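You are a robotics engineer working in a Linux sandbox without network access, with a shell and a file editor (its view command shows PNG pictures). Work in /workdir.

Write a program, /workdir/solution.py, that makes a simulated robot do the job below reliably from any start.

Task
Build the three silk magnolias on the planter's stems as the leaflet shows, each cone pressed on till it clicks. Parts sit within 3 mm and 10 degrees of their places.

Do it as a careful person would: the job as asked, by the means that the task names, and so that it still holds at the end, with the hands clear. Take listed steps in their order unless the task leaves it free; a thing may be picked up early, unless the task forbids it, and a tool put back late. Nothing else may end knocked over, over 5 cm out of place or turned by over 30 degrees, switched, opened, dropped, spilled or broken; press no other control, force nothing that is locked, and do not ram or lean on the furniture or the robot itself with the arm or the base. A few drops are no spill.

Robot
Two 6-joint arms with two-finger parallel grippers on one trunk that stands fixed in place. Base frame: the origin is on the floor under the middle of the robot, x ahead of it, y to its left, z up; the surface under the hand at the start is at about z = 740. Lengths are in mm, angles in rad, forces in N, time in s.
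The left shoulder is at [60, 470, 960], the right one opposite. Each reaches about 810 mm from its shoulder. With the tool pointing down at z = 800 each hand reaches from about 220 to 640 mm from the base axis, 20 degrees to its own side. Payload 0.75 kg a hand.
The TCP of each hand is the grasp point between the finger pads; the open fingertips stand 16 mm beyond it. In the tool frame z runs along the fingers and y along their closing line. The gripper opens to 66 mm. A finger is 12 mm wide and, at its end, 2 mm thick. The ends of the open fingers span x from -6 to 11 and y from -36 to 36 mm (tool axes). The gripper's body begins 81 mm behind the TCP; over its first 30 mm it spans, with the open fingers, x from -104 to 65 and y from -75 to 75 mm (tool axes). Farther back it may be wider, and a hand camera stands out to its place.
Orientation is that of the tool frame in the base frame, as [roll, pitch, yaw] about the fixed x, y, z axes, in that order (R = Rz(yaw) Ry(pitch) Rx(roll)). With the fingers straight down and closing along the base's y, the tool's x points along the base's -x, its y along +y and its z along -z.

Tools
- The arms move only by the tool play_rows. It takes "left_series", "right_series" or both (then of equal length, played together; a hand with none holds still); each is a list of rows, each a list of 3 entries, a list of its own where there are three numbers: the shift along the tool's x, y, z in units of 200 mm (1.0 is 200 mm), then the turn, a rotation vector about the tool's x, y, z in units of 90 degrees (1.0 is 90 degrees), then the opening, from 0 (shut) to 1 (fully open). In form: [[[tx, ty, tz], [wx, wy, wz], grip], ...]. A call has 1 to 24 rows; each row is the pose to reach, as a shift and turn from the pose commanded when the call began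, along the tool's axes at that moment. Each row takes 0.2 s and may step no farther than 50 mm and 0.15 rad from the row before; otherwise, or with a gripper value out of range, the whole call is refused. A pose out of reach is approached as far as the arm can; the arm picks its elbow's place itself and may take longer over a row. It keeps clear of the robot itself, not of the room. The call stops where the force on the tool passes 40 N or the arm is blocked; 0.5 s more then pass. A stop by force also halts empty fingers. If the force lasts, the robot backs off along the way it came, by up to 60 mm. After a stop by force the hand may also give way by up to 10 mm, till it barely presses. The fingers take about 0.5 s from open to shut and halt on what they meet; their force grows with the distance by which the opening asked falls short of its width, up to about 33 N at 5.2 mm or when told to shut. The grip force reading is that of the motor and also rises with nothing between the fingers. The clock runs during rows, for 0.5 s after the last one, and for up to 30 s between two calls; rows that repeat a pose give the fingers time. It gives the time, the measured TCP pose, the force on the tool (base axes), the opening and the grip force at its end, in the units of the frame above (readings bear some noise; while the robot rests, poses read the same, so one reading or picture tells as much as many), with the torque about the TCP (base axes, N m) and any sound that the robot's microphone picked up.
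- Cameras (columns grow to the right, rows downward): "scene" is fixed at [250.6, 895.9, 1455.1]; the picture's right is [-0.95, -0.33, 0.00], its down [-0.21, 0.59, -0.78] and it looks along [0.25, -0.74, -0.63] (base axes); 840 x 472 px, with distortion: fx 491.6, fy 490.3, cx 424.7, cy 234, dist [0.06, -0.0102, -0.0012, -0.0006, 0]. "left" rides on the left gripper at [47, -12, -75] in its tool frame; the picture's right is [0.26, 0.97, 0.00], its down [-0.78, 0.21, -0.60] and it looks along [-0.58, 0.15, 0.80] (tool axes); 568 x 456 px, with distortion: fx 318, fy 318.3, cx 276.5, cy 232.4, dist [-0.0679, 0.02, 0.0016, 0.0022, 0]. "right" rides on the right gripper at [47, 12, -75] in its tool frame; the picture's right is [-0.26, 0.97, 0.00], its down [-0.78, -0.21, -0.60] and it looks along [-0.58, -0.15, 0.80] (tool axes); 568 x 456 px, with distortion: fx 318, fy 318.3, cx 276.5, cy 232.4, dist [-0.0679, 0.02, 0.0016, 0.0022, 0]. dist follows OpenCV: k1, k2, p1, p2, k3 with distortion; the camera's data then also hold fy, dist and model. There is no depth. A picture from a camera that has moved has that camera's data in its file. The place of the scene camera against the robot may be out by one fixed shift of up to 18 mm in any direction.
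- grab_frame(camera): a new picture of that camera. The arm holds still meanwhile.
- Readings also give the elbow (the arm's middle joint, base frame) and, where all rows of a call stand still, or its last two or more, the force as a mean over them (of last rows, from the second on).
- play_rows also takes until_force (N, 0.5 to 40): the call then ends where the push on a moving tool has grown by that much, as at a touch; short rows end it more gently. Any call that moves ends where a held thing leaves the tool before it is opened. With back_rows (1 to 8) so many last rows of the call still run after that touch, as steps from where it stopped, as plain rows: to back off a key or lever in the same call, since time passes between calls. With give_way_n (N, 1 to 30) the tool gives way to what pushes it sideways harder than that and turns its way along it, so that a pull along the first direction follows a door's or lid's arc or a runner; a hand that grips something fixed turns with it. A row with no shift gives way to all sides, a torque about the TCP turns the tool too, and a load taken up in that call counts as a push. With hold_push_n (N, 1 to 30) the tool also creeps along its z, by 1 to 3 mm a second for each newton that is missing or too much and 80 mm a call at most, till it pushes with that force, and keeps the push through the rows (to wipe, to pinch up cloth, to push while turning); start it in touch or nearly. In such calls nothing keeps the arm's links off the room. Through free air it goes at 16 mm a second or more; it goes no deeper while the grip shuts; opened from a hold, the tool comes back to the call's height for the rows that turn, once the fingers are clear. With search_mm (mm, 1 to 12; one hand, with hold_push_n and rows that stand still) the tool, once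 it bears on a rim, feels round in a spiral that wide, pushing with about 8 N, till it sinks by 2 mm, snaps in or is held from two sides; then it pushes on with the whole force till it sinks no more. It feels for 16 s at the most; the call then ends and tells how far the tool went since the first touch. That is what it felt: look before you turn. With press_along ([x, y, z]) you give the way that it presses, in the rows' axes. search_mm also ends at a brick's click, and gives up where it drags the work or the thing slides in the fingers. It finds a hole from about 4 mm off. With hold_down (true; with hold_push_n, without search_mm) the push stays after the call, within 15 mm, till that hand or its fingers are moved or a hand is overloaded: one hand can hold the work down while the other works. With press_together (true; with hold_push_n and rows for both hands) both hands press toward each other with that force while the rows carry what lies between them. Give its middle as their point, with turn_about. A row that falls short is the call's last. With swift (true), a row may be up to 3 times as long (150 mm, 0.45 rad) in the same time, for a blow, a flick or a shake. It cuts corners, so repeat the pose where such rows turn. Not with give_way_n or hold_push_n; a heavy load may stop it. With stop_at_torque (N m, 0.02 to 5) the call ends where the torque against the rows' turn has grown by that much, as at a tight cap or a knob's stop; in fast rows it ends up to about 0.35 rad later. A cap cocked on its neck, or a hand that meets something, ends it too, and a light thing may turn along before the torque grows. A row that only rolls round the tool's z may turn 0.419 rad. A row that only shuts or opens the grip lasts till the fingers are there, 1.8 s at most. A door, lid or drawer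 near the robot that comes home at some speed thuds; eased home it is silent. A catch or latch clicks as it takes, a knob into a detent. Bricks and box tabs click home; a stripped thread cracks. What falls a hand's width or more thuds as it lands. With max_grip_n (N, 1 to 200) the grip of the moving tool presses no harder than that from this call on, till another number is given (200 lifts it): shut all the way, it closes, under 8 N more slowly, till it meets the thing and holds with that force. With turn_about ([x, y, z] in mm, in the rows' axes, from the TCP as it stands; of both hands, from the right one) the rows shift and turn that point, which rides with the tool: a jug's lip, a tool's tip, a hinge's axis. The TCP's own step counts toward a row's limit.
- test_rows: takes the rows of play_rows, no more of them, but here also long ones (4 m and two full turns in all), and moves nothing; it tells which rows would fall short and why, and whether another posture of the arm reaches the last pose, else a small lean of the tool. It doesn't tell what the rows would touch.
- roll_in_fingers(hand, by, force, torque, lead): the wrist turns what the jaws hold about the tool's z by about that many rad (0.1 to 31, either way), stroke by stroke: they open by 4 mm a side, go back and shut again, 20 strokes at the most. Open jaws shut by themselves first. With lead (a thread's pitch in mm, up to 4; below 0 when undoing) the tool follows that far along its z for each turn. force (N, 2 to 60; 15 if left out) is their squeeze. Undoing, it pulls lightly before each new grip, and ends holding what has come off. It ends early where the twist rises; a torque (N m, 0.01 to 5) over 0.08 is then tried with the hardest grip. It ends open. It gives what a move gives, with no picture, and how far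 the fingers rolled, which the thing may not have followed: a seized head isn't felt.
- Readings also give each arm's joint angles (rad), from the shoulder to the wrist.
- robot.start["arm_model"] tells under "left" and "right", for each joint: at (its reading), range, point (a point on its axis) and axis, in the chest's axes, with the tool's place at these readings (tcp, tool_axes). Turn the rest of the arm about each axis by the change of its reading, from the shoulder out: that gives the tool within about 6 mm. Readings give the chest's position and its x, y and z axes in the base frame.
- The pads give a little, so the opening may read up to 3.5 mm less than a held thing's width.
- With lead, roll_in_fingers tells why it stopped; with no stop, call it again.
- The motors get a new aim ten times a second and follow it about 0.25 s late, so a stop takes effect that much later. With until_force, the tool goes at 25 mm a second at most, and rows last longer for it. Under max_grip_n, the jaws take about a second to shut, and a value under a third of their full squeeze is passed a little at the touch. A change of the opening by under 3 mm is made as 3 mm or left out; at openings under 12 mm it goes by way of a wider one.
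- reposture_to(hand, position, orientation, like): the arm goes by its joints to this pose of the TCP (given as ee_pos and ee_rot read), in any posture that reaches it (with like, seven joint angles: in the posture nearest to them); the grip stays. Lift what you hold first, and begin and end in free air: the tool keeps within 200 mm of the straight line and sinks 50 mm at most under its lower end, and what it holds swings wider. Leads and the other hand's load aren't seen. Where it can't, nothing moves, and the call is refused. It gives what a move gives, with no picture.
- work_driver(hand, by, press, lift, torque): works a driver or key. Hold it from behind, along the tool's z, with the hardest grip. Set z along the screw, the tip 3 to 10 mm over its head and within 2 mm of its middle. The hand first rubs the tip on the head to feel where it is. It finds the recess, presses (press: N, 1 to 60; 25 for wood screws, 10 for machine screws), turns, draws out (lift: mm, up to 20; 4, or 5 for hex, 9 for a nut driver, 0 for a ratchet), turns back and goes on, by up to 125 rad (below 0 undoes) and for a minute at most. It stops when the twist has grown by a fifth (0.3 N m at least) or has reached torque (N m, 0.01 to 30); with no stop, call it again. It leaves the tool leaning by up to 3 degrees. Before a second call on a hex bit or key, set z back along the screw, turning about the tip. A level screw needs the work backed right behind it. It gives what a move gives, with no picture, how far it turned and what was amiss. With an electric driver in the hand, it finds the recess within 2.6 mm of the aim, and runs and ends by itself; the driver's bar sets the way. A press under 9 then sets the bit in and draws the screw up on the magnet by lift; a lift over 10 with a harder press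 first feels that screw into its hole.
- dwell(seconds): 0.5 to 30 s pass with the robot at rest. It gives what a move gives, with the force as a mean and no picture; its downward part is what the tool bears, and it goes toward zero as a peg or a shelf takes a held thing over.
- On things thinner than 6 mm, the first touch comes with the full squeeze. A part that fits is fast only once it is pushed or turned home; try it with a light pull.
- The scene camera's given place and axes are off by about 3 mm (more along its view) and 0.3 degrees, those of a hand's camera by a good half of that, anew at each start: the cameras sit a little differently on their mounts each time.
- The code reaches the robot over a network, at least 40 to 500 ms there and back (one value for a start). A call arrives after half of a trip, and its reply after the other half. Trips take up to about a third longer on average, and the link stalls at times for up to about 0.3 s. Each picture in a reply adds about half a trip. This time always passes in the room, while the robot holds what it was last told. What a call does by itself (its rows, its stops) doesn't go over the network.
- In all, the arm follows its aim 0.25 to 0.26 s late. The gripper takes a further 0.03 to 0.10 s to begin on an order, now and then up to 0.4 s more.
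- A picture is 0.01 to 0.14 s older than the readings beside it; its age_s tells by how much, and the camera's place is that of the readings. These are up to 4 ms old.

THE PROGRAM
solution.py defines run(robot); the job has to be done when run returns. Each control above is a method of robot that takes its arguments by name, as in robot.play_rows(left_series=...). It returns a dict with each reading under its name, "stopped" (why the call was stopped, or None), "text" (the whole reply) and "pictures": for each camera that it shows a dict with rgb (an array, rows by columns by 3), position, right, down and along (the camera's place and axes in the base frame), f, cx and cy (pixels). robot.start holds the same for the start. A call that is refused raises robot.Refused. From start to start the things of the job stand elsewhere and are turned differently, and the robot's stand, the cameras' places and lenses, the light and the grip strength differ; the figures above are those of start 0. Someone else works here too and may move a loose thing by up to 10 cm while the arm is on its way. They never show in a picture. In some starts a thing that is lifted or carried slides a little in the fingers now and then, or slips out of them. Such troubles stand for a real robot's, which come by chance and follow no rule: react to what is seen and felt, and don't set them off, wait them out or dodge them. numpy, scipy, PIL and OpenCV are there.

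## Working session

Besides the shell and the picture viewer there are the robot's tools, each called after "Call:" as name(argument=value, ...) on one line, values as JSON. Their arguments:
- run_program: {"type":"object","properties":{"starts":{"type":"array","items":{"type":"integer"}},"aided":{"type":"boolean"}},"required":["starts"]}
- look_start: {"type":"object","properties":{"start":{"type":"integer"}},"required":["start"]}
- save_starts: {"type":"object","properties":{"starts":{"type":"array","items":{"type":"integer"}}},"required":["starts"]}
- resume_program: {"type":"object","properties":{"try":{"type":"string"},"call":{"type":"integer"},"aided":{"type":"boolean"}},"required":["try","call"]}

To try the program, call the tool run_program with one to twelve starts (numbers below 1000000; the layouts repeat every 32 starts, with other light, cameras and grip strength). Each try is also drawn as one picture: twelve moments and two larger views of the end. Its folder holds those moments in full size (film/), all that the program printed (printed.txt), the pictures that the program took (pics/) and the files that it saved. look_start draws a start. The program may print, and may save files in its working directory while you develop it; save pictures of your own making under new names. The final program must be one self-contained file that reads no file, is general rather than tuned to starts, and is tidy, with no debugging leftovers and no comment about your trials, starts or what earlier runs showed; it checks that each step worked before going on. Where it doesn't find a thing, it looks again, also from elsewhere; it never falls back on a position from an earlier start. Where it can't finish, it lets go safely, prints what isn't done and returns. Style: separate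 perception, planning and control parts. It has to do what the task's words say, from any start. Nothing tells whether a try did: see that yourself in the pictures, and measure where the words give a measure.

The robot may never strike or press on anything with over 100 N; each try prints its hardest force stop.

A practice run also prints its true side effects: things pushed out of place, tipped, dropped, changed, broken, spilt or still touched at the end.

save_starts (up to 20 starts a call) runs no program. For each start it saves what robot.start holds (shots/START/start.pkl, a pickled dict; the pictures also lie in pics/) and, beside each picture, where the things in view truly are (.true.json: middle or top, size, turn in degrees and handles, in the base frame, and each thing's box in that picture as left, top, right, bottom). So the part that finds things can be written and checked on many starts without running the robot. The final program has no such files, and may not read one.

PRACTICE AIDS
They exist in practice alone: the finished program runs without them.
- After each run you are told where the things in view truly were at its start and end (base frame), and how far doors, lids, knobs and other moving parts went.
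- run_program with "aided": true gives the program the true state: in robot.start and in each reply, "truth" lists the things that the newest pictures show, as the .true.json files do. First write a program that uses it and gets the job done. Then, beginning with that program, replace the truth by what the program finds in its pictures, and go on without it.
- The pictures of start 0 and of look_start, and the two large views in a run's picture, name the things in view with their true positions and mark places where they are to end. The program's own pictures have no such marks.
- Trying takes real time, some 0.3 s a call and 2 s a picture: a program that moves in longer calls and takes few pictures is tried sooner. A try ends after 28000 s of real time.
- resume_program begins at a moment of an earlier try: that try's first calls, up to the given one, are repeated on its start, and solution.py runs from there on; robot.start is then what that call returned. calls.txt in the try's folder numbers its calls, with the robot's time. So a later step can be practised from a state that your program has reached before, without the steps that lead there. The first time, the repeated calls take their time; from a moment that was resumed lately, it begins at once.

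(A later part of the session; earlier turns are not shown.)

```bash
cd /workdir && cat src/32_planter.py src/50_room.py src/60_arm.py
```

```text
# =============================================================================
# Perception: the planter
# =============================================================================

STEMS = (-1, 1, 0)      # in the order they are served: the tall middle flower would be in the way


@dataclass
class Planter:
    """Its place and turn, and how many layers each of its stems bears."""
    pose: np.ndarray        # x, y, yaw
    layers: dict = field(default_factory=lambda: dict.fromkeys(STEMS, 0))
    confirmed: bool = False     # measured afresh since the last part went on

    BOX = (140.0, 42.5, 57.0)       # half length, half width, height
    SOIL = (131.9, 34.35, 56.2)
    STEM_SPACING = 124.0
    PIN_LENGTH = 55.0

    @property
    def axes(self):
        return rot_z(self.pose[2])

    @property
    def foot(self):
        return np.array([*self.pose[:2], TABLE])

    def collar(self, stem):
        return self.foot + self.axes @ [self.STEM_SPACING * stem, 0.0, 115.0 if stem else 160.0]

    def tip(self, stem):
        return self.collar(stem) + UP * self.PIN_LENGTH

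    def place(self, stem, kind):
        """The part of this kind on this stem, as the leaflet shows it: the middle flower is the pink
        one, the leaves lie along the planter, and a long petal of each ring points to its right end."""
        seat = self.collar(stem) + UP * sum(below.hub for below in LAYERS[:LAYERS.index(kind)])
        return Part(kind, stem == 0 and kind in (WIDE, NARROW), seat, self.axes)

    @property
    def complete(self):
        return all(count == len(LAYERS) for count in self.layers.values())

    def add_layer(self, stem, count=1):
        self.layers[stem] += count
        self.confirmed = False

    def parts(self, stem):
        return [self.place(stem, kind) for kind in LAYERS[:self.layers[stem]]]

    def wanted(self, stem):
        return [self.place(stem, kind) for kind in LAYERS[self.layers[stem]:]]

    def shows(self, eye, points):
        """Which points the box and the flowers leave in view from `eye`."""
        share = np.maximum(TABLE + self.SOIL[2] - points[..., 2:], 0) / (eye[..., 2:] - points[..., 2:])
        at_rim = (points + share * (eye - points) - self.foot) @ self.axes
        clear = (share[..., 0] < 1e-3) | (abs(at_rim[..., :2]) > np.add(self.BOX[:2], 8)).any(-1)
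        for stem in STEMS:
            if self.layers[stem]:
                clear &= np.linalg.norm(np.cross(unit(points - eye), self.collar(stem) + UP * 25 - eye), axis=-1) > 55
        return clear

    def fit(self, views):
        """Fits the pose to the edges of the soil."""
        def model(pose):
            planter = Planter(pose, self.layers)
            corners = np.array([[1, 1, 1], [1, -1, 1], [-1, -1, 1], [-1, 1, 1]]) * self.SOIL
            return [Outline(planter.foot + corners @ planter.axes.T, darkness,
                            lambda view, points: planter.shows(view.camera.origin, points))]

        return fit_outlines(views, model, self.pose, [10, 10, 0.1], (10, 6, 4, 3, 2))


def seek_planter(views):
    """The rough pose (x, y, yaw) of the oblong of dark soil, with its x to the robot's right."""
    step = 4.0
    grid = level_grid(WORK_LOW, WORK_HIGH, step, TABLE + Planter.SOIL[2])
    tints = np.stack([view.tints(grid) for view in views], 1)
    soil = (is_green(tints).sum(0) - is_wood(tints).sum(0)) / (np.isfinite(tints[0]).sum(0) + 0.5)
    cells = level_grid((-144, -144), (145, 145), step, 0.0)
    best = (-np.inf, None)
    for yaw in deg(np.arange(-180, 0, 3)):
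        inside = (abs(cells @ rot_z(yaw))[..., :2] < Planter.SOIL[:2]).all(-1)
        score = cv2.filter2D(soil, -1, inside / inside.sum(), borderType=cv2.BORDER_CONSTANT)
        if score.max() > best[0]:
            best = score.max(), np.array([*grid.reshape(-1, 3)[np.argmax(score), :2], yaw])
    return best[1]


def find_planter(views, before=None):
    """The planter that the pictures show, or None; its stems keep the names they had `before`."""
    guesses = [Planter(seek_planter(views))]
    if before:
        guesses[0].pose[2] = before.pose[2] + wrap(guesses[0].pose[2] - before.pose[2], np.pi)
        guesses = [Planter(guesses[0].pose, before.layers), before]
    best = max((guess.fit(views) for guess in guesses), key=lambda fit: fit.found)
    return Planter(best.values, guesses[0].layers) if best.share > 0.5 and best.found > 100 else None


def find_pin_through_hole(view, expected):
    """The tip of a pin, a dark spot in the hole of the part that is held just over it; or None."""
    grid = level_grid(expected - 6, expected + 6, 0.2, expected[2])
    light = np.nan_to_num(view.tints(grid)[0], nan=3.0)
    radius = np.hypot(*np.mgrid[-14:15, -14:15]) * 0.2
    spot, halo = radius < 1.4, (radius > 2.1) & (radius < 2.8)
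    depth = cv2.filter2D(light, -1, halo / halo.sum() - spot / spot.sum())
    depth[np.linalg.norm(grid - expected, axis=2) > 2.7] = 0
    return grid.reshape(-1, 3)[np.argmax(depth)] if depth.max() > 0.6 else None


def find_pin_over_stamens(view, expected):
    """The tip of a pin that stands out of a stamen ring near `expected`, or None."""
    def disc(shift):
        return [Outline(expected + [*shift, 0] + lathe([(9.1, -9.0)], 32))]

    def pin(shift):
        return [Outline(expected + [*shift, 0] + lathe([(3.0, -8.0), (3.0, -2.6), (1.9, 0.0)]), blueness,
                        lambda _, points: points[:, 2] > expected[2] - 6.5)]

    grid = level_grid(expected - 20, expected + 20, 0.5, expected[2] - 9)
    yellow = ndimage.binary_fill_holes(is_yellow(view.tints(grid)))
    if not 180 < yellow.sum() / 4 < 650:
        return None
    ring = fit_outlines([view], disc, (grid[yellow].mean(0) - expected)[:2], [3, 3], (6, 4, 3, 2), 2.0)
    tip = fit_outlines([view], pin, ring.values, [1, 1], (4, 3, 2), 1.5, 3.0)
    if ring.share < 0.6:
        return None
    return expected + [*(0.3 * ring.values + 0.7 * tip.values if tip.share > 0.6 else ring.values), 0]


# =============================================================================
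# Planning: room for the arm
# =============================================================================

# Balls that cover the hand, as (x, y, z, radius) in tool axes; a finger's y counts from its inner face.
FINGER_BALLS = np.array([[-3.5, 1, 14, 3.5], [3.5, 1, 14, 3.5], [-2, 4, 4, 6], [4, 4, 4, 6], [0, 7, -10, 9],
                         [7, 7, -10, 9], [-3, 10, -20, 10], [-1, 14, -32, 14], [14, 12, -28, 14],
                         [1, 20, -52, 20], [22, 18, -50, 20], [10, 22, -70, 24]])
BODY_BALLS = np.array([[50, 14, -84, 29], [0, 52, -102, 30], [0, 20, -102, 30], [-45, 5, -105, 28],
                       [-82, 3, -102, 27], [-98, 15, -87, 12], [-98, 15, -117, 12], [-75, 15, -87, 12],
                       [0, 8, -145, 45], [0, 3, -200, 44]])
FOREARM_RADIUS = 38.0
# The robot's own deck and the feet of its arms, as blocks.
ROBOT_BLOCKS = [(0, 0, 0, 205, 700, 0, 826), (60, 470, 0, 0, 0, 100, 1010), (60, -470, 0, 0, 0, 100, 1010)]


def cheapest(costs):
    return np.unravel_index(np.argmin(costs), costs.shape)


class Room:
    """Tells how far the arm stays from everything."""

    AMPLE = 30.0

    def __init__(self, scene, without_part=None, without_stem=None):
        self.blocks = np.array(scene.blocks(without_part, without_stem) + ROBOT_BLOCKS)
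        self.ground = scene.ground

    def clearance(self, chain, q, opening, load=None):
        """The least gap, up to AMPLE, for each posture in q (n, 6); `load` adds balls in tool axes."""
        half = np.concatenate([FINGER_BALLS + [0, opening / 2, 0, 0], BODY_BALLS])
        balls = np.concatenate([half, half * [1, -1, 1, 1]] + ([] if load is None else [load]))
        elbow, wrist, position, axes = chain.links(q)
        forearm = wrist[:, None] + (elbow - wrist)[:, None] * np.linspace(0.15, 0.75, 5)[:, None]
        centres = np.concatenate([position[:, None] + balls[:, :3] @ np.swapaxes(axes, 1, 2), forearm], 1)
        radii = np.r_[balls[:, 3], [FOREARM_RADIUS] * 5]
        bottoms = centres[..., 2] - radii
        fingertips = np.r_[balls[:, 2] > 0, [False] * 5]
        gaps = bottoms - self.ground.height[self.ground.cells(centres)] + 20 * fingertips
        gaps = np.minimum(gaps, self.AMPLE).ravel()

        order = np.argsort(bottoms.ravel())
        x, y, z = (centres[..., k].ravel()[order].astype(np.float32) for k in range(3))
        bottoms, radii = bottoms.ravel()[order], radii[order % len(radii)]
        for block in self.blocks.tolist():
            low = np.searchsorted(bottoms, block[6] + self.AMPLE)
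            span = sum(block[3:6]) + radii.max() + self.AMPLE
            near = np.flatnonzero((abs(x[:low] - block[0]) < span) & (abs(y[:low] - block[1]) < span))
            if len(near):
                beside = np.maximum(block_distance(x[near], y[near], block), 0)
                distances = np.sqrt(beside ** 2 + np.maximum(z[near] - block[6], 0) ** 2) - radii[near]
                gaps[order[near]] = np.minimum(gaps[order[near]], distances)
        return gaps.reshape(len(q), -1).min(1)


# The grades of a leg of a route: the gap it keeps, how fast the gap must grow from a tighter end, its cost.
LEG_GRADES = ((22.0, 0.1, 0.0), (10.0, 0.1, 1.0), (3.0, 0.05, 3.0), (0.0, 0.0, 7.0))


def find_route(chain, room, start, goal, opening, load=None):
    """Postures that lead from start to goal, straight in joint space, well clear of everything; or None."""
    def detours(q):
        position, axes = chain.forward(q)
        back = unit((chain.shoulder - position) * [1, 1, 0])
        options = np.array([chain.inverse(position + back * retreat + UP * max(height - position[2], 0), axes)
                            for retreat in (0, 60, 160) for height in (0, 900, 1010, 1050)])
        return np.unique(options[joint_margin(options) > -0.03], axis=0)

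    def travel(a, b):
        return abs((b - a) * [600, 600, 400, 150, 200, 120]).max(-1)

    def tightness(a, b, middle_leg=False):
        gaps = room.clearance(chain, np.linspace(a, b, int(travel(a, b) / 14) + 2), opening, load)
        run = np.linspace(0, travel(a, b), len(gaps))
        for wanted, growth, cost in LEG_GRADES:
            needed = np.minimum(gaps[0] + growth * run - 2, wanted)
            if (gaps >= (np.minimum(needed, gaps[-1] + growth * run[::-1] - 2) if middle_leg else needed)).all():
                return cost
        return np.inf

    outs, ins = ([(via, tightness(end, via) + travel(end, via) / 1000) for via in [end, *detours(end)]]
                 for end in (start, goal))
    options = [(first + last + travel(a, b) / 1000, a, b) for (a, first), (b, last) in product(outs, ins)]
    least, route = np.inf, None
    for cost, a, b in sorted(options, key=lambda option: option[0]):
        if cost < least and (total := cost + 1.5 * tightness(a, b, True)) < least:
            least, route = total, [start, a, b, goal]
    return route and ([q for last, q in zip(route, route[1:]) if travel(last, q) > 1] or [goal])


def find_sidestep(chain, room, start, opening, load):
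    """The least level shift that brings a load out from under the flowers, so that it can be lifted past them."""
    position, axes = chain.forward(start)
    lengths = np.arange(0.0, 71.0, 10.0)
    shifts = circle(16)[:, None] * lengths[:, None]
    q = chain.inverse(position + shifts, axes)
    loaded, empty = (room.clearance(chain, q.reshape(-1, 6), opening, balls).reshape(q.shape[:2])
                     for balls in (load, None))
    open_way = ((loaded > loaded[0, 0] - 1) & (empty > min(empty[0, 0], 8) - 1)
                & (joint_margin(q) > min(joint_margin(start), 0) - 0.02))
    costs = lengths / 10 - np.minimum(loaded, 6.0)
    return shifts[cheapest(np.where(np.logical_and.accumulate(open_way, axis=1), costs, np.inf))]


# =============================================================================
# Control: the arms
# =============================================================================

FULL_OPENING = 66.0


class Trouble(Exception):
    """A step did not go as planned; the caller may look again and retry."""


class Stopped(Trouble):
    """The robot ended a move early."""


class OutOfReach(Trouble):
    """A move was not begun, as the arm could not have made it."""


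class JointLag:
    """Learns how far each soft joint trails its command: a sag under load plus friction."""

    SAG = np.array([0.0, -2.9, -3.0, -3.0, -3.0, 0.0]) * 1e-3       # rad per N m
    FRICTION = np.array([2.2, 6.5, 5.5, 3.2, 5.0, 3.0]) * 1e-3      # rad, without load
    FRICTION_GROWTH = np.array([0.0, 0.16, 0.22, 0.0, 0.0, 0.0])    # per N m

    def __init__(self):
        prior = np.array([1 / 1.0e-3, 1 / 2.5e-3]) ** 2
        self.normal = np.tile(np.diag(prior), (6, 1, 1))
        self.moment = prior * np.stack([self.SAG, self.FRICTION], -1)

    def _terms(self, load, direction):
        return np.stack([load, direction * (1 + self.FRICTION_GROWTH * abs(load))], -1)

    def predict(self, load, direction):
        factors = np.linalg.solve(self.normal, self.moment[..., None])[..., 0]
        return (self._terms(load, direction) * factors).sum(-1)

    def learn(self, load, direction, lag, moved):
        terms = self._terms(load, direction)
        miss = lag - self.predict(load, direction)
        weight = moved / (2e-3 ** 2 + miss ** 2)
        self.normal += weight[:, None, None] * terms[:, :, None] * terms[:, None, :]
        self.moment += (weight * lag)[:, None] * terms


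class Arm:
    """One arm, driven in true joint angles: readings plus the calibrated offsets."""

    COMPLIANCE = np.array([4.0, 2.9, 3.0, 10.0, 10.0, 10.0]) * 1e-6     # rad per N mm
    HEAVY = np.array([0, 1, 1, 0, 0, 0])    # the joints that bear the arm's weight

    def __init__(self, robot, side, arms):
        """`arms` holds both arms by their sides, as each reply of the robot tells of both."""
        self.robot, self.side, self.arms = robot, side, arms
        self.mount = Mount(side, robot.start)
        self.nominal = self.mount.nominal
        self.lag = JointLag()
        self.direction = np.ones(6)     # in which each joint moved last
        self.force = np.zeros(3)        # that the hand is told to exert
        self.opening = FULL_OPENING
        self.heard = ""                 # the sounds so far
        self._read(robot.start)
        self.command = self.reading.copy()
        self.anchored = False           # whether the command that the robot holds is known exactly

    @property
    def q(self):
        return self.reading + self.mount.offsets

    @property
    def pose(self):
        return self.mount.chain.forward(self.q)

    def _read(self, reply):
        self.reply = reply
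        self.reading = self.nominal.inverse(*read_pose(reply, self.side))
        self.width = reply[self.side + "_grip_width"]
        self.bearing_force = reply[self.side + "_wrist_force"][2]
        self.heard += str(reply.get("heard") or "")

    def _call(self, name, **arguments):
        try:
            reply = getattr(self.robot, name)(**arguments)
        except self.robot.Refused as refusal:
            raise OutOfReach(f"the {self.side} arm refused a move: {refusal}") from None
        for arm in self.arms.values():
            arm._read(reply)
            if reply["stopped"]:    # the robot then holds both arms where they are
                arm._guess_command(arm.reading)
        if reply["stopped"]:
            raise Stopped(f"the {self.side} arm was stopped: {reply['stopped']}")

    def _guess_command(self, command):
        self.command, self.force, self.anchored = command.copy(), np.zeros(3), False

    def anchor(self):
        """Sets the commanded pose outright, a little above where the hand is, unless it is known."""
        if not self.anchored:
            command = np.clip(self.reading - [0, 0.03, 0, 0, 0, 0], STOP_LOW + 0.02, STOP_HIGH - 0.02)
            position, axes = self.nominal.forward(command)
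            with suppress(OutOfReach):      # the guess then has to do till the next try
                self._call("reposture_to", hand=self.side, position=position.tolist(),
                           orientation=Rotation.from_matrix(axes).as_euler("xyz").tolist(),
                           like=list(self.reply[self.side + "_joint angles"]))
                self.command, self.force, self.anchored = command, np.zeros(3), True

    def play(self, commands, opening=None, swift=False):
        """Sends joint commands as rows of tool poses."""
        self.opening = self.opening if opening is None else opening
        commands = self._subdivide(np.clip(commands, STOP_LOW, STOP_HIGH), 3 if swift else 1)
        for first in range(0, len(commands), 24):
            batch = commands[first:first + 24]
            origin, frame = self.nominal.forward(self.command)
            positions, axes = self.nominal.forward(batch)
            shifts, turns = (positions - origin) @ frame / 200, log_rot(frame.T @ axes) / (np.pi / 2)
            rows = [[*pair, self.opening / FULL_OPENING] for pair in zip(shifts.tolist(), turns.tolist())]
            self._call("play_rows", swift=swift, **{self.side + "_series": rows})
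            self.command = batch[-1]
            if "out of reach" in self.reply["text"]:
                self._guess_command(self.reading + self._lead(self.q))
                raise Stopped(f"the {self.side} arm fell short of a pose")

    def _span(self, a, b, count=8):
        """The tool's greatest shift and turn in one of `count` equal steps between two postures."""
        positions, axes = self.nominal.forward(np.linspace(a, b, count + 1))
        return (np.linalg.norm(np.diff(positions, axis=0), axis=1).max(),
                np.linalg.norm(log_rot(np.swapaxes(axes[:-1], 1, 2) @ axes[1:]), axis=1).max())

    def _subdivide(self, commands, stretch):
        out = [self.command]
        for command in commands:
            count = 1
            while (np.divide(self._span(out[-1], command, count), stretch) > (49, 0.147)).any():
                count += 1
            out.extend(np.linspace(out[-1], command, count + 1)[1:])
        return np.array(out[1:])

    def _preload(self, q):
        """How far the commands lead the joints for the hand to exert its force."""
        position, axes = self.mount.chain.forward(q)
        return self.COMPLIANCE * (self.force @ self.mount.chain.jacobian(q, position + axes @ PAD))

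    def _lead(self, q):
        """How far the commands must lead the joints for them to get to q, the way they are going."""
        return self.lag.predict(self.nominal.gravity_load(q), self.direction)

    def follow(self, path, opening=None, swift=False, insist=False):
        """Moves through true joint postures, one a row, leading each joint by its lag.

        Joints that need not move keep their command, so that their friction holds them.
        To `insist` is to go on from the last command where the heavy joints have fallen short of it."""
        began = turning_point = self.q
        command, commands, was_going = self.command - self._preload(began), [], self.direction
        shortfall = np.maximum(was_going * (command - self.reading - self._lead(began)), 0) * insist * self.HEAVY
        for q in path:
            moving = abs(q - turning_point) > 5e-4
            self.direction = np.where(moving, np.sign(q - turning_point), self.direction)
            turning_point = np.where(moving, q, turning_point)
            lead = self._lead(q) + shortfall * was_going * (self.direction == was_going)
            command = np.where(moving, q - self.mount.offsets + lead, command)
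            commands.append(command + self._preload(q))
        self.play(commands + commands[-1:], opening, swift)

    def learn_lag(self, began):
        """Learns from a move through free air."""
        if self.anchored:
            self.lag.learn(self.nominal.gravity_load(self.q), self.direction, self.command - self.reading,
                           (self.q - began) * self.direction > 0.01)

    def push(self, force):
        """Has the hand exert this force (N) on what it holds, from now on."""
        before, self.force = self._preload(self.q), np.array(force, float)
        self.play([self.command + share * (self._preload(self.q) - before) for share in (0.5, 1.0, 1.0)])

    def relax(self):
        """Stops bearing on what the hand has set down, so that it won't sink as it lets go."""
        neutral = self.reading + self.lag.predict(self.nominal.gravity_load(self.q), 0.0)
        self.play([np.where(self.HEAVY, neutral, self.command)])

    def grip(self, opening):
        self.play([self.command], opening)

    def look(self):
        picture = self.robot.grab_frame(camera=self.side)["pictures"][self.side]
        self.mount.compare(picture, *read_pose(self.reply, self.side))
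        view = View(picture, self.mount, self.width)
        self.reading = view.reading
        return view

    def posture(self, position, axes):
        q = self.mount.chain.inverse(position, axes)
        if joint_margin(q) < -0.03:
            raise OutOfReach(f"a pose is out of the {self.side} arm's reach")
        return q

    def glide(self, postures, pace=1.0, opening=None):
        """Moves straight in joint space through the postures, easing in and out.

        It goes slowly where the elbow is nearly stretched, as friction reads as a great force there."""
        path = [self.q]
        for goal in postures:
            start = path[-1]
            shares = np.linspace(0, 1, 41)
            stretched = np.clip(1.5 - (start + shares[1:, None] * (goal - start))[:, 2], 0, 1)
            rows = np.maximum(max(np.divide(self._span(start, goal), (55, 0.3))) * 8 * (1 + stretched),
                              abs(goal - start)[2] / 0.16 * (1 + 2 * stretched)) / pace / 40
            rows = np.r_[0, np.cumsum(rows + 1e-6)]
            count = int(np.ceil(rows[-1])) + 1
            even = np.linspace(0.4, rows[-1] - 0.4, count - 1) if rows[-1] > 1 else [rows[-1] / 2]
            path.extend(start + share * (goal - start) for share in np.interp([*even, rows[-1]], rows, shares))
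        path.insert(-1, 0.2 * path[-2] + 0.8 * path[-1])
        self.follow(path[1:], opening, swift=True)
        self.learn_lag(path[0])

    def travel(self, room, goal, opening=None, load=None):
        """Goes to a posture by a route that is clear of everything."""
        self.anchor()
        route = find_route(self.mount.chain, room, self.q, goal, max(opening or 0, self.width), load)
        if route is None:
            raise Trouble(f"there is no clear route for the {self.side} arm")
        self.glide(route, 1.0 if load is None else 0.75, opening)

    def slide(self, position, axes, step=12.0, opening=None, free=False, insist=False):
        """Moves the hand along a straight line; `free` tells that it touches nothing on the way."""
        began, (start, start_axes) = self.q, self.pose
        twist = log_rot(axes @ start_axes.T)
        count = int(max(np.linalg.norm(position - start), 100 * np.linalg.norm(twist)) / step) + 1
        shares = np.r_[np.arange(1, count) / count, 1 - 0.3 / count, 1.0][:, None]
        path = self.mount.chain.inverse(start + shares * (position - start), rot_vec(shares * twist) @ start_axes)
        if (joint_margin(path).min() < min(joint_margin(began), 0) - 0.08
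                or abs(np.diff(path, axis=0, prepend=[began])).max() > 0.5):
            raise OutOfReach(f"a line is out of the {self.side} arm's reach")
        self.follow(path, opening, insist=insist)
        if free:
            self.learn_lag(began)

    def trim(self, point, target, across, height, tries):
        """Brings a point (in tool axes) onto a target by small steps.

        The wrist joints do the level part, as they step finest; the shoulder sets the height."""
        def damped(slopes, miss):
            return np.linalg.solve(slopes.T @ slopes + 100 * np.eye(len(miss)), slopes.T @ miss)

        for _ in range(tries):
            position, axes = self.pose
            miss = target - position - axes @ point
            if np.linalg.norm(miss[:2]) < across and abs(miss[2]) < height:
                break
            slopes, step = self.mount.chain.jacobian(self.q, target - miss), np.zeros(6)
            step[3:5] = damped(slopes[:2, 3:5], miss[:2])
            if abs(miss[2] - slopes[2] @ step) > height:
                step[[1, 3, 4]] = damped(slopes[:, [1, 3, 4]], miss)
            self.follow([self.q + 0.9 * step], insist=True)

    def sink(self, depth, force=0.0):
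        """Lowers the hand by the shoulder alone, which keeps it from straying sideways: by `depth`,
        and by as much more as makes it bear with `force` on whatever it meets there."""
        lever = -self.mount.chain.jacobian(self.q, self.pose[0])[2, 1]
        step = np.eye(6)[1] * (depth / lever + 1.3 * force * lever * self.COMPLIANCE[1])
        self.follow([self.q + share * step for share in (0.25, 0.5, 0.75, 1.0)], insist=True)
```

```bash
cd /workdir && cat src/62_hand.py; sed -n 1,200p src/40_scene.py | grep -n "class Scene" -A75
```

```text
# =============================================================================
# Control: what a hand does with the parts
# =============================================================================

class PinLost(Trouble):
    """A pin isn't where it was measured."""


class Surprise(Trouble):
    """Things are otherwise than a move was planned for, which is no fault of that move."""


class NotOnPin(Trouble):
    """A part that was let go of at a pin doesn't show on it."""


class Hand:
    """The steps of the work, for one arm; each checks its outcome and raises Trouble if that is amiss."""

    PIN_GAP = 3.0                   # between a held part and the pin while they are lined up
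    TURN_TOLERANCE = deg(4)
    PRESSES = range(8, 29, 4)       # N, on a cone

    def __init__(self, arm, scene, chains):
        self.arm, self.scene, self.chains = arm, scene, chains
        self.move = None
        self.hold = None            # how the part sits in the fingers
        self.first_hold = None      # how it sat as they shut
        self.clear_height = 0.0     # to which the tool must rise straight up before it goes elsewhere
        self.spots_tried = []       # blocks where laying down the held part has failed
        self.pin_errors = {}        # by stem: how far this arm has found the pin from where it was expected

    @property
    def held(self):
        return self.hold.part_at(*self.arm.pose)

    @property
    def planner(self):
        return Planner(self.scene, self.chains())

    def tip(self, stem):
        return self.scene.planter.tip(stem) + self.pin_errors.get(stem, 0.0)

    def carry_out(self, move):
        self.move = move
        if move.stem is not None and move.part.kind is CONE:
            self.sight_pin(move)
        self.take(move)
        if move.stem is None:
            self.lay(move)
        elif move.part.kind is CONE:
            self.press_on(move)
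        else:
            self.thread(move)

    # ---- moving about

    def roomy_opening(self, q, narrowest):
        """As wide an opening of the fingers as there is room for in a posture."""
        room, chain = Room(self.scene), self.arm.mount.chain
        return max([narrowest, *(width for width in (50.0, 38.0) if room.clearance(chain, q[None], width)[0] > 4)])

    def approach(self, position, axes, narrowest):
        """Brings the empty hand to a pose."""
        goal = self.arm.posture(position, axes)
        self.arm.travel(Room(self.scene), goal, self.roomy_opening(goal, narrowest))

    def withdraw(self):
        """Lifts the hand straight out from among the things."""
        position, axes = self.arm.pose
        if position[2] < self.clear_height - 5:
            try:
                self.arm.slide(np.r_[position[:2], self.clear_height], axes)
            except OutOfReach:
                self.arm.sink(position[2] - self.clear_height)
        self.clear_height = 0.0

    def close_on(self, position, axes, opening, lift=0.0):
        """Lowers the hand from where it hovers to a pose, and shuts the fingers.

        If a fingertip comes to rest on something first, the hand stays that high, or by `lift` higher."""
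        arm = self.arm
        self.clear_height = arm.pose[0][2]
        for rise, step in ((14.0, 12.0), (0.0, 5.0)):
            unloaded = arm.bearing_force
            arm.slide(position + UP * rise, axes, step, opening, free=rise > 0)
            if arm.pose[0][2] > position[2] + rise + 4 and arm.bearing_force > 10:
                raise Trouble("the hand has met something on its way down")
        for _ in range(4):
            above = arm.pose[0][2] - position[2]
            if above > 1.2 - lift and arm.bearing_force > unloaded + 2.5:
                position = position + UP * (above + lift)
                arm.relax()
                if lift:
                    arm.sink(-lift)
            arm.trim(PAD, position + axes @ PAD, 1.2, 1.2, 1)
        if arm.pose[0][2] > position[2] + 1.2:
            arm.relax()
        arm.grip(0.0)

    def park(self):
        self.withdraw()
        goal = lookout(self.arm.side, *REST)
        if abs(self.arm.q - goal).max() > 0.15:
            self.arm.travel(Room(self.scene), goal, FULL_OPENING)

    # ---- on the table

    def take(self, move):
        arm, part = self.arm, move.part
        opening = opening_for(part.kind, move.crosswise)
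        position, axes = grasp_pose(part, move.azimuth, move.tilt)
        self.approach(position + UP * HOVER, axes, opening)
        self.confirm(move)
        self.close_on(*grasp_pose(part, move.azimuth, move.tilt), opening, lift=1.0 if part.kind is CONE else 0.0)
        if not self.grips():
            arm.grip(opening)
            raise Trouble(f"the fingers missed the {part}")
        self.scene.loose.remove(part)
        self.hold = self.first_hold = Hold.of(part, *arm.pose).centred(not move.crosswise)
        self.withdraw()
        sidestep = find_sidestep(arm.mount.chain, Room(self.scene), arm.q, arm.width, self.hold.balls())
        if sidestep.any():
            arm.slide(arm.pose[0] + sidestep, arm.pose[1])
        self.inspect()

    def confirm(self, move):
        """Measures a part afresh from just over it, and checks that the move still suits it."""
        part, view = move.part, self.arm.look()
        found = refind(view, part)
        if found is None:
            self.scene.forget(part)
            raise Trouble(f"the {part} isn't where it was")
        shift, twist, known = found.middle - part.middle, wrap(found.yaw - part.yaw), len(self.scene.loose)
        part.origin, part.axes = found.origin, found.axes
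        self.scene.forget_gone(view, but=part)
        if (np.linalg.norm(shift) > 5 or abs(twist) > deg(15) or len(self.scene.loose) < known
                or not self.planner.can_take(move)):
            raise Surprise(f"the {part} or its neighbours lie otherwise than planned")

    def grips(self):
        """Whether the fingers are as far apart as the part is wide."""
        kind = self.move.part.kind
        return kind.width - 4.5 < self.arm.width < (kind.hub if self.move.crosswise else kind.width) + 2.5

    def inspect(self):
        """Measures how the part sits in the fingers."""
        part = self.hold.part
        if not self.grips():
            raise Trouble(f"the {part} has slipped")
        if part.kind is not CONE:
            view = self.arm.look()
            hold = fit_hold(view, self.hold)
            if hold is None:
                raise Trouble(f"the {part} doesn't sit well in the fingers")
            twist, match = find_turn([view], hold.part_at(*view.hand)) if part.kind.lobes else (0.0, 0.0)
            self.hold = replace(hold, axes=hold.axes @ rot_z(twist * (match > 0.3)))
        elif self.move.stem is not None:
            self.hold = fit_cone_hold(self.arm.look(), self.first_hold)
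            swing = np.linalg.norm(log_rot(self.hold.axes @ self.first_hold.axes.T))
            slide = np.linalg.norm(self.hold.middle - self.first_hold.middle)
            if (swing > deg(12) or slide > 2.4 or self.arm.width < CONE.width - 2.5) and part.relays < 5:
                raise Surprise("the cone has shifted in the fingers")

    def carry(self, origin, axes):
        """Brings the held part through the air to a pose."""
        goal = self.arm.posture(*self.hold.hand_pose(origin, axes))
        self.arm.travel(Room(self.scene), goal, load=self.hold.balls())

    def lay(self, move):
        """Lays the held part on the table; the hand goes as planned and no lower, however the part sits in it."""
        arm, part = self.arm, self.hold.part
        position, tool = grasp_pose(move.goal, settled(part.kind, move.azimuth), move.tilt)
        axes = tool @ self.hold.axes
        origin = move.goal.middle - axes[:, 2] * part.kind.hub / 2
        origin += UP * max(position[2] - self.hold.hand_pose(origin, axes)[0][2], 0)
        self.carry(origin + UP * HOVER, axes)
        self.clear_height = arm.pose[0][2]
        arm.slide(*self.hold.hand_pose(origin + UP * 10, axes), free=True)
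        try:
            self.lower(origin, axes, 2)
        except Stopped:
            if self.held.origin[2] > origin[2] + 10:
                raise
        laid = Part.lying(part.kind, part.pink, self.held.middle, self.held.yaw)
        self.scene.loose.append(replace(laid, relays=part.relays + 1, mishaps=part.mishaps))
        self.release()
        self.withdraw()

    def lower(self, origin, axes, tries=3):
        """Lowers the held part till it rests at its place; returns how far above that it stays."""
        for beyond in (1.0, 2.0, 2.0)[:tries]:
            self.arm.slide(*self.hold.hand_pose(origin - UP * beyond, axes), step=5, insist=True)
            if self.held.origin[2] < origin[2] + 1:
                break
        return self.held.origin[2] - origin[2]

    def release(self):
        """Opens the fingers; wider round a leaf pair, whose flange could wedge between their tips."""
        kind, self.hold = self.hold.part.kind, None
        self.arm.relax()
        self.arm.grip(30.0 if kind is LEAF else opening_for(kind, self.move.crosswise))

    def free(self):
        """Frees the hand after a step that went wrong: whatever it still holds is laid on the table."""
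        if self.hold and self.arm.width < self.hold.part.kind.width - 6:
            self.scene.ground.doubt(self.held.middle, 150, 10.0)
            self.release()
        self.withdraw()
        if self.hold:
            move = self.planner.set_down(self.move, self.spots_tried)
            if move is None:
                self.spots_tried = []
                raise Trouble(f"there is no place to lay the {self.hold.part}")
            self.spots_tried.append((*move.goal.middle[:2], 0, 0, 0, 5, 0))
            self.lay(move)
        self.spots_tried = []

    def pull(self, pull):
        """Draws a part closer by a leaf or petal; where it then lies has to be found out."""
        arm, part, axes = self.arm, pull.part, pull.axes
        run_up, way = Pull.RUN_UP * axes[:, 2], pull.goal.origin - part.origin
        self.approach(pull.position - run_up, axes, pull.opening)
        self.scene.forget(part)
        if is_gone(arm.look(), part):
            raise Trouble(f"the {part} isn't where it was")
        self.clear_height = pull.position[2] + HOVER
        arm.slide(pull.position, axes, 6, pull.opening)
        arm.trim(FINGERTIPS, pull.position + axes @ FINGERTIPS, 2.0, 1.5, 2)
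        try:
            arm.grip(0.0)
            arm.slide(pull.position + way + UP * 2, axes, 4)
        finally:
            arm.grip(pull.opening)
        arm.slide(arm.pose[0] - run_up, axes, 6)
        self.withdraw()

    # ---- on the stems

    def sight_pin(self, move):
        """Measures a pin with the empty hand, from where the cone will be held over it."""
        hold = Hold.of(move.part, *grasp_pose(move.part, move.azimuth, move.tilt))
        self.approach(*hold.hand_pose(self.tip(move.stem) + UP * PIN_HOVER, move.goal.axes), 38.0)
        tip = find_pin_over_stamens(self.arm.look(), self.tip(move.stem))
        if tip is None:
            raise PinLost("a pin doesn't show in its stamen ring")
        self.pin_errors[move.stem] = tip - self.scene.planter.tip(move.stem)

    def line_up(self, point, target, axes):
        """Brings a point (in tool axes) onto a target, while the held part has the given axes."""
        tool = axes @ self.hold.axes.T
        if np.linalg.norm(target - tool @ point - self.arm.pose[0]) > 4:
            self.arm.slide(target - tool @ point, tool, step=5)
        self.arm.trim(point, target, 0.8, 1.5, 5)

    def aim(self, stem, axes):
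        """Measures a pin through the held part's hole, seeking round for it; tells whether it was seen."""
        hold = self.hold
        sight = hold.middle - self.arm.mount.place
        beyond = hold.middle - sight / (sight @ hold.axes[:, 2]) * (hold.part.kind.hub / 2 + self.PIN_GAP)
        offsets, sightings = [np.zeros(3), *circle(6) * 3.5], 0
        while offsets and sightings < 3:
            self.line_up(beyond, self.tip(stem) + offsets.pop(0), axes)
            view = self.arm.look()
            centre = view.camera.at_height(view.camera.project(self.held.middle), self.tip(stem)[2])
            seen = find_pin_through_hole(view, centre)
            if seen is not None:
                self.pin_errors[stem] = seen - self.scene.planter.tip(stem)
                offsets, sightings = [np.zeros(3)] * int(np.linalg.norm(seen - centre) > 1.2), sightings + 1
        return sightings > 0

    def hover(self, stem, axes):
        """Brings the held part over a pin, turned so that the hand has room to lower it; returns its axes."""
        for attempt in range(4):
            turned = self.planner.turn_on_stem(self.move, self.hold, axes)
            if turned is None:
                break
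            if attempt and np.allclose(turned, axes):
                return axes
            axes = turned
            self.carry(self.tip(stem) + UP * PIN_HOVER, axes)
            self.clear_height = self.arm.pose[0][2]
            self.inspect()
        raise Trouble(f"the {self.hold.part} sits too far askew in the fingers")

    def enter(self, stem, axes):
        """Sets the held part's hole over the pin's tip, feeling round a little if it won't go on."""
        for offset in (*np.zeros((2, 3)), *circle(5) * 1.5):
            if self.hold.part.kind is not CONE and not self.aim(stem, axes) and not self.scene.planter.confirmed:
                raise PinLost("a pin doesn't show through the hole")
            self.line_up(self.hold.origin, self.tip(stem) + offset + UP * self.PIN_GAP, axes)
            if self.sink_on(self.tip(stem)[2]) and (self.hold.part.kind is not CONE or self.caps(stem)):
                return
            self.arm.slide(*self.hold.hand_pose(self.tip(stem) + UP * 7, axes), step=5)
            self.inspect()
            if self.planner.turn_on_stem(self.move, self.hold, axes) is None:
                raise Trouble(f"the {self.hold.part} sits too far askew in the fingers")
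        raise PinLost(f"the {self.hold.part} won't go onto the pin")

    def sink_on(self, height):
        """Bears lightly on a pin's tip at this height; tells whether the held part goes over it."""
        self.arm.sink(self.held.origin[2] - height + 1, 6.0)
        for needed in (-np.inf, 2.0, 3.0):
            if not needed < height - self.held.origin[2] < 4.5:
                break
            self.arm.sink(0.0, 4.0)
        return height - self.held.origin[2] >= 4.5

    def caps(self, stem):
        """Whether the held cone is over the pin, rather than pushed back or aside in the fingers."""
        self.inspect()
        miss = self.held.origin - self.tip(stem)
        return np.linalg.norm(miss[:2]) < 3.2 and miss[2] < -3.0

    def thread(self, move):
        stem, axes = move.stem, self.hover(move.stem, move.goal.axes)
        try:
            self.enter(stem, axes)
            if self.lower(np.r_[self.tip(stem)[:2], move.goal.origin[2]], axes) > 4.5:
                raise Trouble(f"the {move.part} sticks on the pin")
        except Trouble:
            if self.grips():    # else it has left the fingers, and may have slid down the pin
                raise
        self.leave(replace(move.goal, origin=np.r_[self.tip(stem)[:2], move.goal.origin[2]], axes=axes))

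    def leave(self, goal):
        """Lets go of a part on its pin, and turns leaves or petals back if they spin as it does."""
        self.scene.planter.add_layer(self.move.stem)
        for tries_left in range(8, -1, -1):
            if self.hold:
                self.release()
            self.withdraw()
            error = self.check(goal)
            if abs(error) < self.TURN_TOLERANCE:
                return
            if tries_left:
                with suppress(Trouble):     # whatever comes of it, the part is looked at again
                    self.turn_back(replace(goal, axes=rot_z(goal.yaw + error)), error)
        print(f"The {goal} stays turned by {np.degrees(error):.0f} degrees.")

    def check(self, goal):
        """Looks at a part that the hand has left on a pin, and tells how far it is turned from its place."""
        views = []
        self.arm.anchor()
        for rise in (0.0, 12.0, 12.0):
            if rise:
                self.arm.sink(-rise)
                self.arm.grip(self.roomy_opening(self.arm.q, self.arm.opening))
            views.append(self.arm.look())
            error = find_turn_on_pin(views, goal)
            if error is not None:
                return error
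        raise NotOnPin(f"the {goal} doesn't show on its pin")

    def turn_back(self, placed, error):
        """Takes a part on its pin, and turns it back by as much of `error` as the arm has room for."""
        arm, move = self.arm, self.move
        azimuth, tilt, twist = self.planner.turning_grasp(move, -error, bearing(arm.pose[1][:, 0]))
        position, axes = grasp_pose(placed, azimuth - placed.yaw, tilt)
        opening = opening_for(placed.kind)
        self.approach(position + UP * (self.tip(move.stem)[2] + PIN_HOVER - placed.origin[2]), axes, opening)
        self.close_on(position, axes, opening)
        self.hold, axes = Hold.of(placed, *arm.pose), rot_z(placed.yaw + twist)
        arm.slide(*self.hold.hand_pose(placed.origin + UP * 3, axes), step=4)
        self.lower(placed.origin, axes)

    def press_on(self, move):
        """Sets the cone on the pin and presses ever harder till it clicks."""
        arm = self.arm
        self.enter(move.stem, self.hover(move.stem, move.goal.axes))
        arm.heard = ""
        with suppress(Stopped):
            for force in self.PRESSES:
                arm.push(-UP * force)
                if "snap" in arm.heard or np.linalg.norm((self.held.origin - self.tip(move.stem))[:2]) > 5:
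                    break
            arm.push(np.zeros(3))
        if "snap" not in arm.heard:
            raise Trouble("the cone didn't click")
        self.scene.planter.add_layer(move.stem)
        self.release()
        self.withdraw()

    # ---- the planter

    def shift(self, shift):
        """Lifts an end of the planter just off the table by its pin, draws it along and sets it down."""
        arm, position = self.arm, shift.grip_point - shift.axes @ PAD
        self.approach(position + UP * Shift.HOVER, shift.axes, Shift.OPENING)
        self.close_on(position, shift.axes, Shift.OPENING)
        position, axes = arm.pose
        start = position + axes @ PAD

        def moved():
            return arm.pose[0] + arm.pose[1] @ PAD - start

        try:
            if not 3 < arm.width < 8:
                raise PinLost("the fingers missed the planter's pin")
            arm.push(UP * 3.5)
            arm.slide(position + UP * 6, axes, step=3)
            for force in (5.5, 7.5, 9.5, 11.5):
                if moved()[2] < 4:
                    arm.push(UP * force)
            aim = arm.q + shift.stroke
            arm.follow(np.linspace(arm.q, aim, int(np.linalg.norm(shift.way) / 2.5))[1:])
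            aim, axes = arm.mount.chain.forward(aim)
            for _ in range(3 if arm.q[2] > Shift.STRETCHED else 0):
                short = shift.way + UP * 6 - moved()
                if np.linalg.norm(short) > 7:
                    aim = aim + short / max(np.linalg.norm(short) / 12, 1)
                    arm.slide(aim, axes, step=3)
            arm.slide(arm.pose[0] - UP * moved()[2], arm.pose[1], step=3)
            arm.push(np.zeros(3))
        finally:
            self.scene.planter.pose = replace(shift, way=moved() * [1, 1, 0]).poses[-1]
            arm.relax()
            arm.grip(Shift.OPENING)
        self.withdraw()
100:class Scene:
101-    """Where everything is, as far as the pictures have shown."""
102-    planter: Planter = None
103-    loose: list = field(default_factory=list)       # the parts that lie about
104-    ground: Ground = field(default_factory=Ground)
105-    home: np.ndarray = None                         # the planter's pose at the start
106-    lost: list = field(default_factory=list)        # the parts that didn't show at their places
107-
108-    def blocks(self, without_part=None, without_stem=None):
109-        return ([part_block(part) for part in self.loose if part is not without_part]
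110-                + (planter_blocks(self.planter, without_stem) if self.planter else []))
111-
112-    def missing(self):
113-        """How many parts of each sort are still wanted and not known to lie anywhere."""
114-        return (Counter(part.sort for stem in STEMS for part in self.planter.wanted(stem))
115-                - Counter(part.sort for part in self.loose))
116-
117-    def forget(self, part):
118-        self.loose.remove(part)
119-        self.lost.append(part)
120-        self.ground.doubt(part.middle, 130, 10.0)
121-
122-    def forget_gone(self, view, but=None):
123-        """Forgets the parts at whose places a picture shows the bare table."""
124-        for part in list(self.loose):
125-            if part is not but and good_sight(view.camera.origin, part.middle) and is_gone(view, part):
126-                self.forget(part)
127-
128-    def note_parts(self, seen):
129-        """Brings the list of loose parts up to date with the parts that have just been seen."""
130-        def distance(a, b):
131-            return np.linalg.norm(a.middle - b.middle)
132-
133-        for part in seen:
134-            twins = [old for old in self.loose if distance(old, part) < 12]
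135-            stale = [old for old in self.loose if old.sort == part.sort and distance(old, part) < 130
136-                     and all(distance(old, other) >= 12 for other in seen)]
137-            if twins:
138-                if twins[0].sort == part.sort:
139-                    twins[0].origin, twins[0].axes = part.origin, part.axes
140-            elif self.missing()[part.sort]:
141-                part.mishaps = next((old.mishaps for old in self.lost if distance(old, part) < 5), [])
142-                self.loose.append(part)
143-            elif stale:
144-                self.loose[self.loose.index(min(stale, key=lambda old: distance(old, part)))] = part
145-        self.ground.add_blocks(self.blocks())
```

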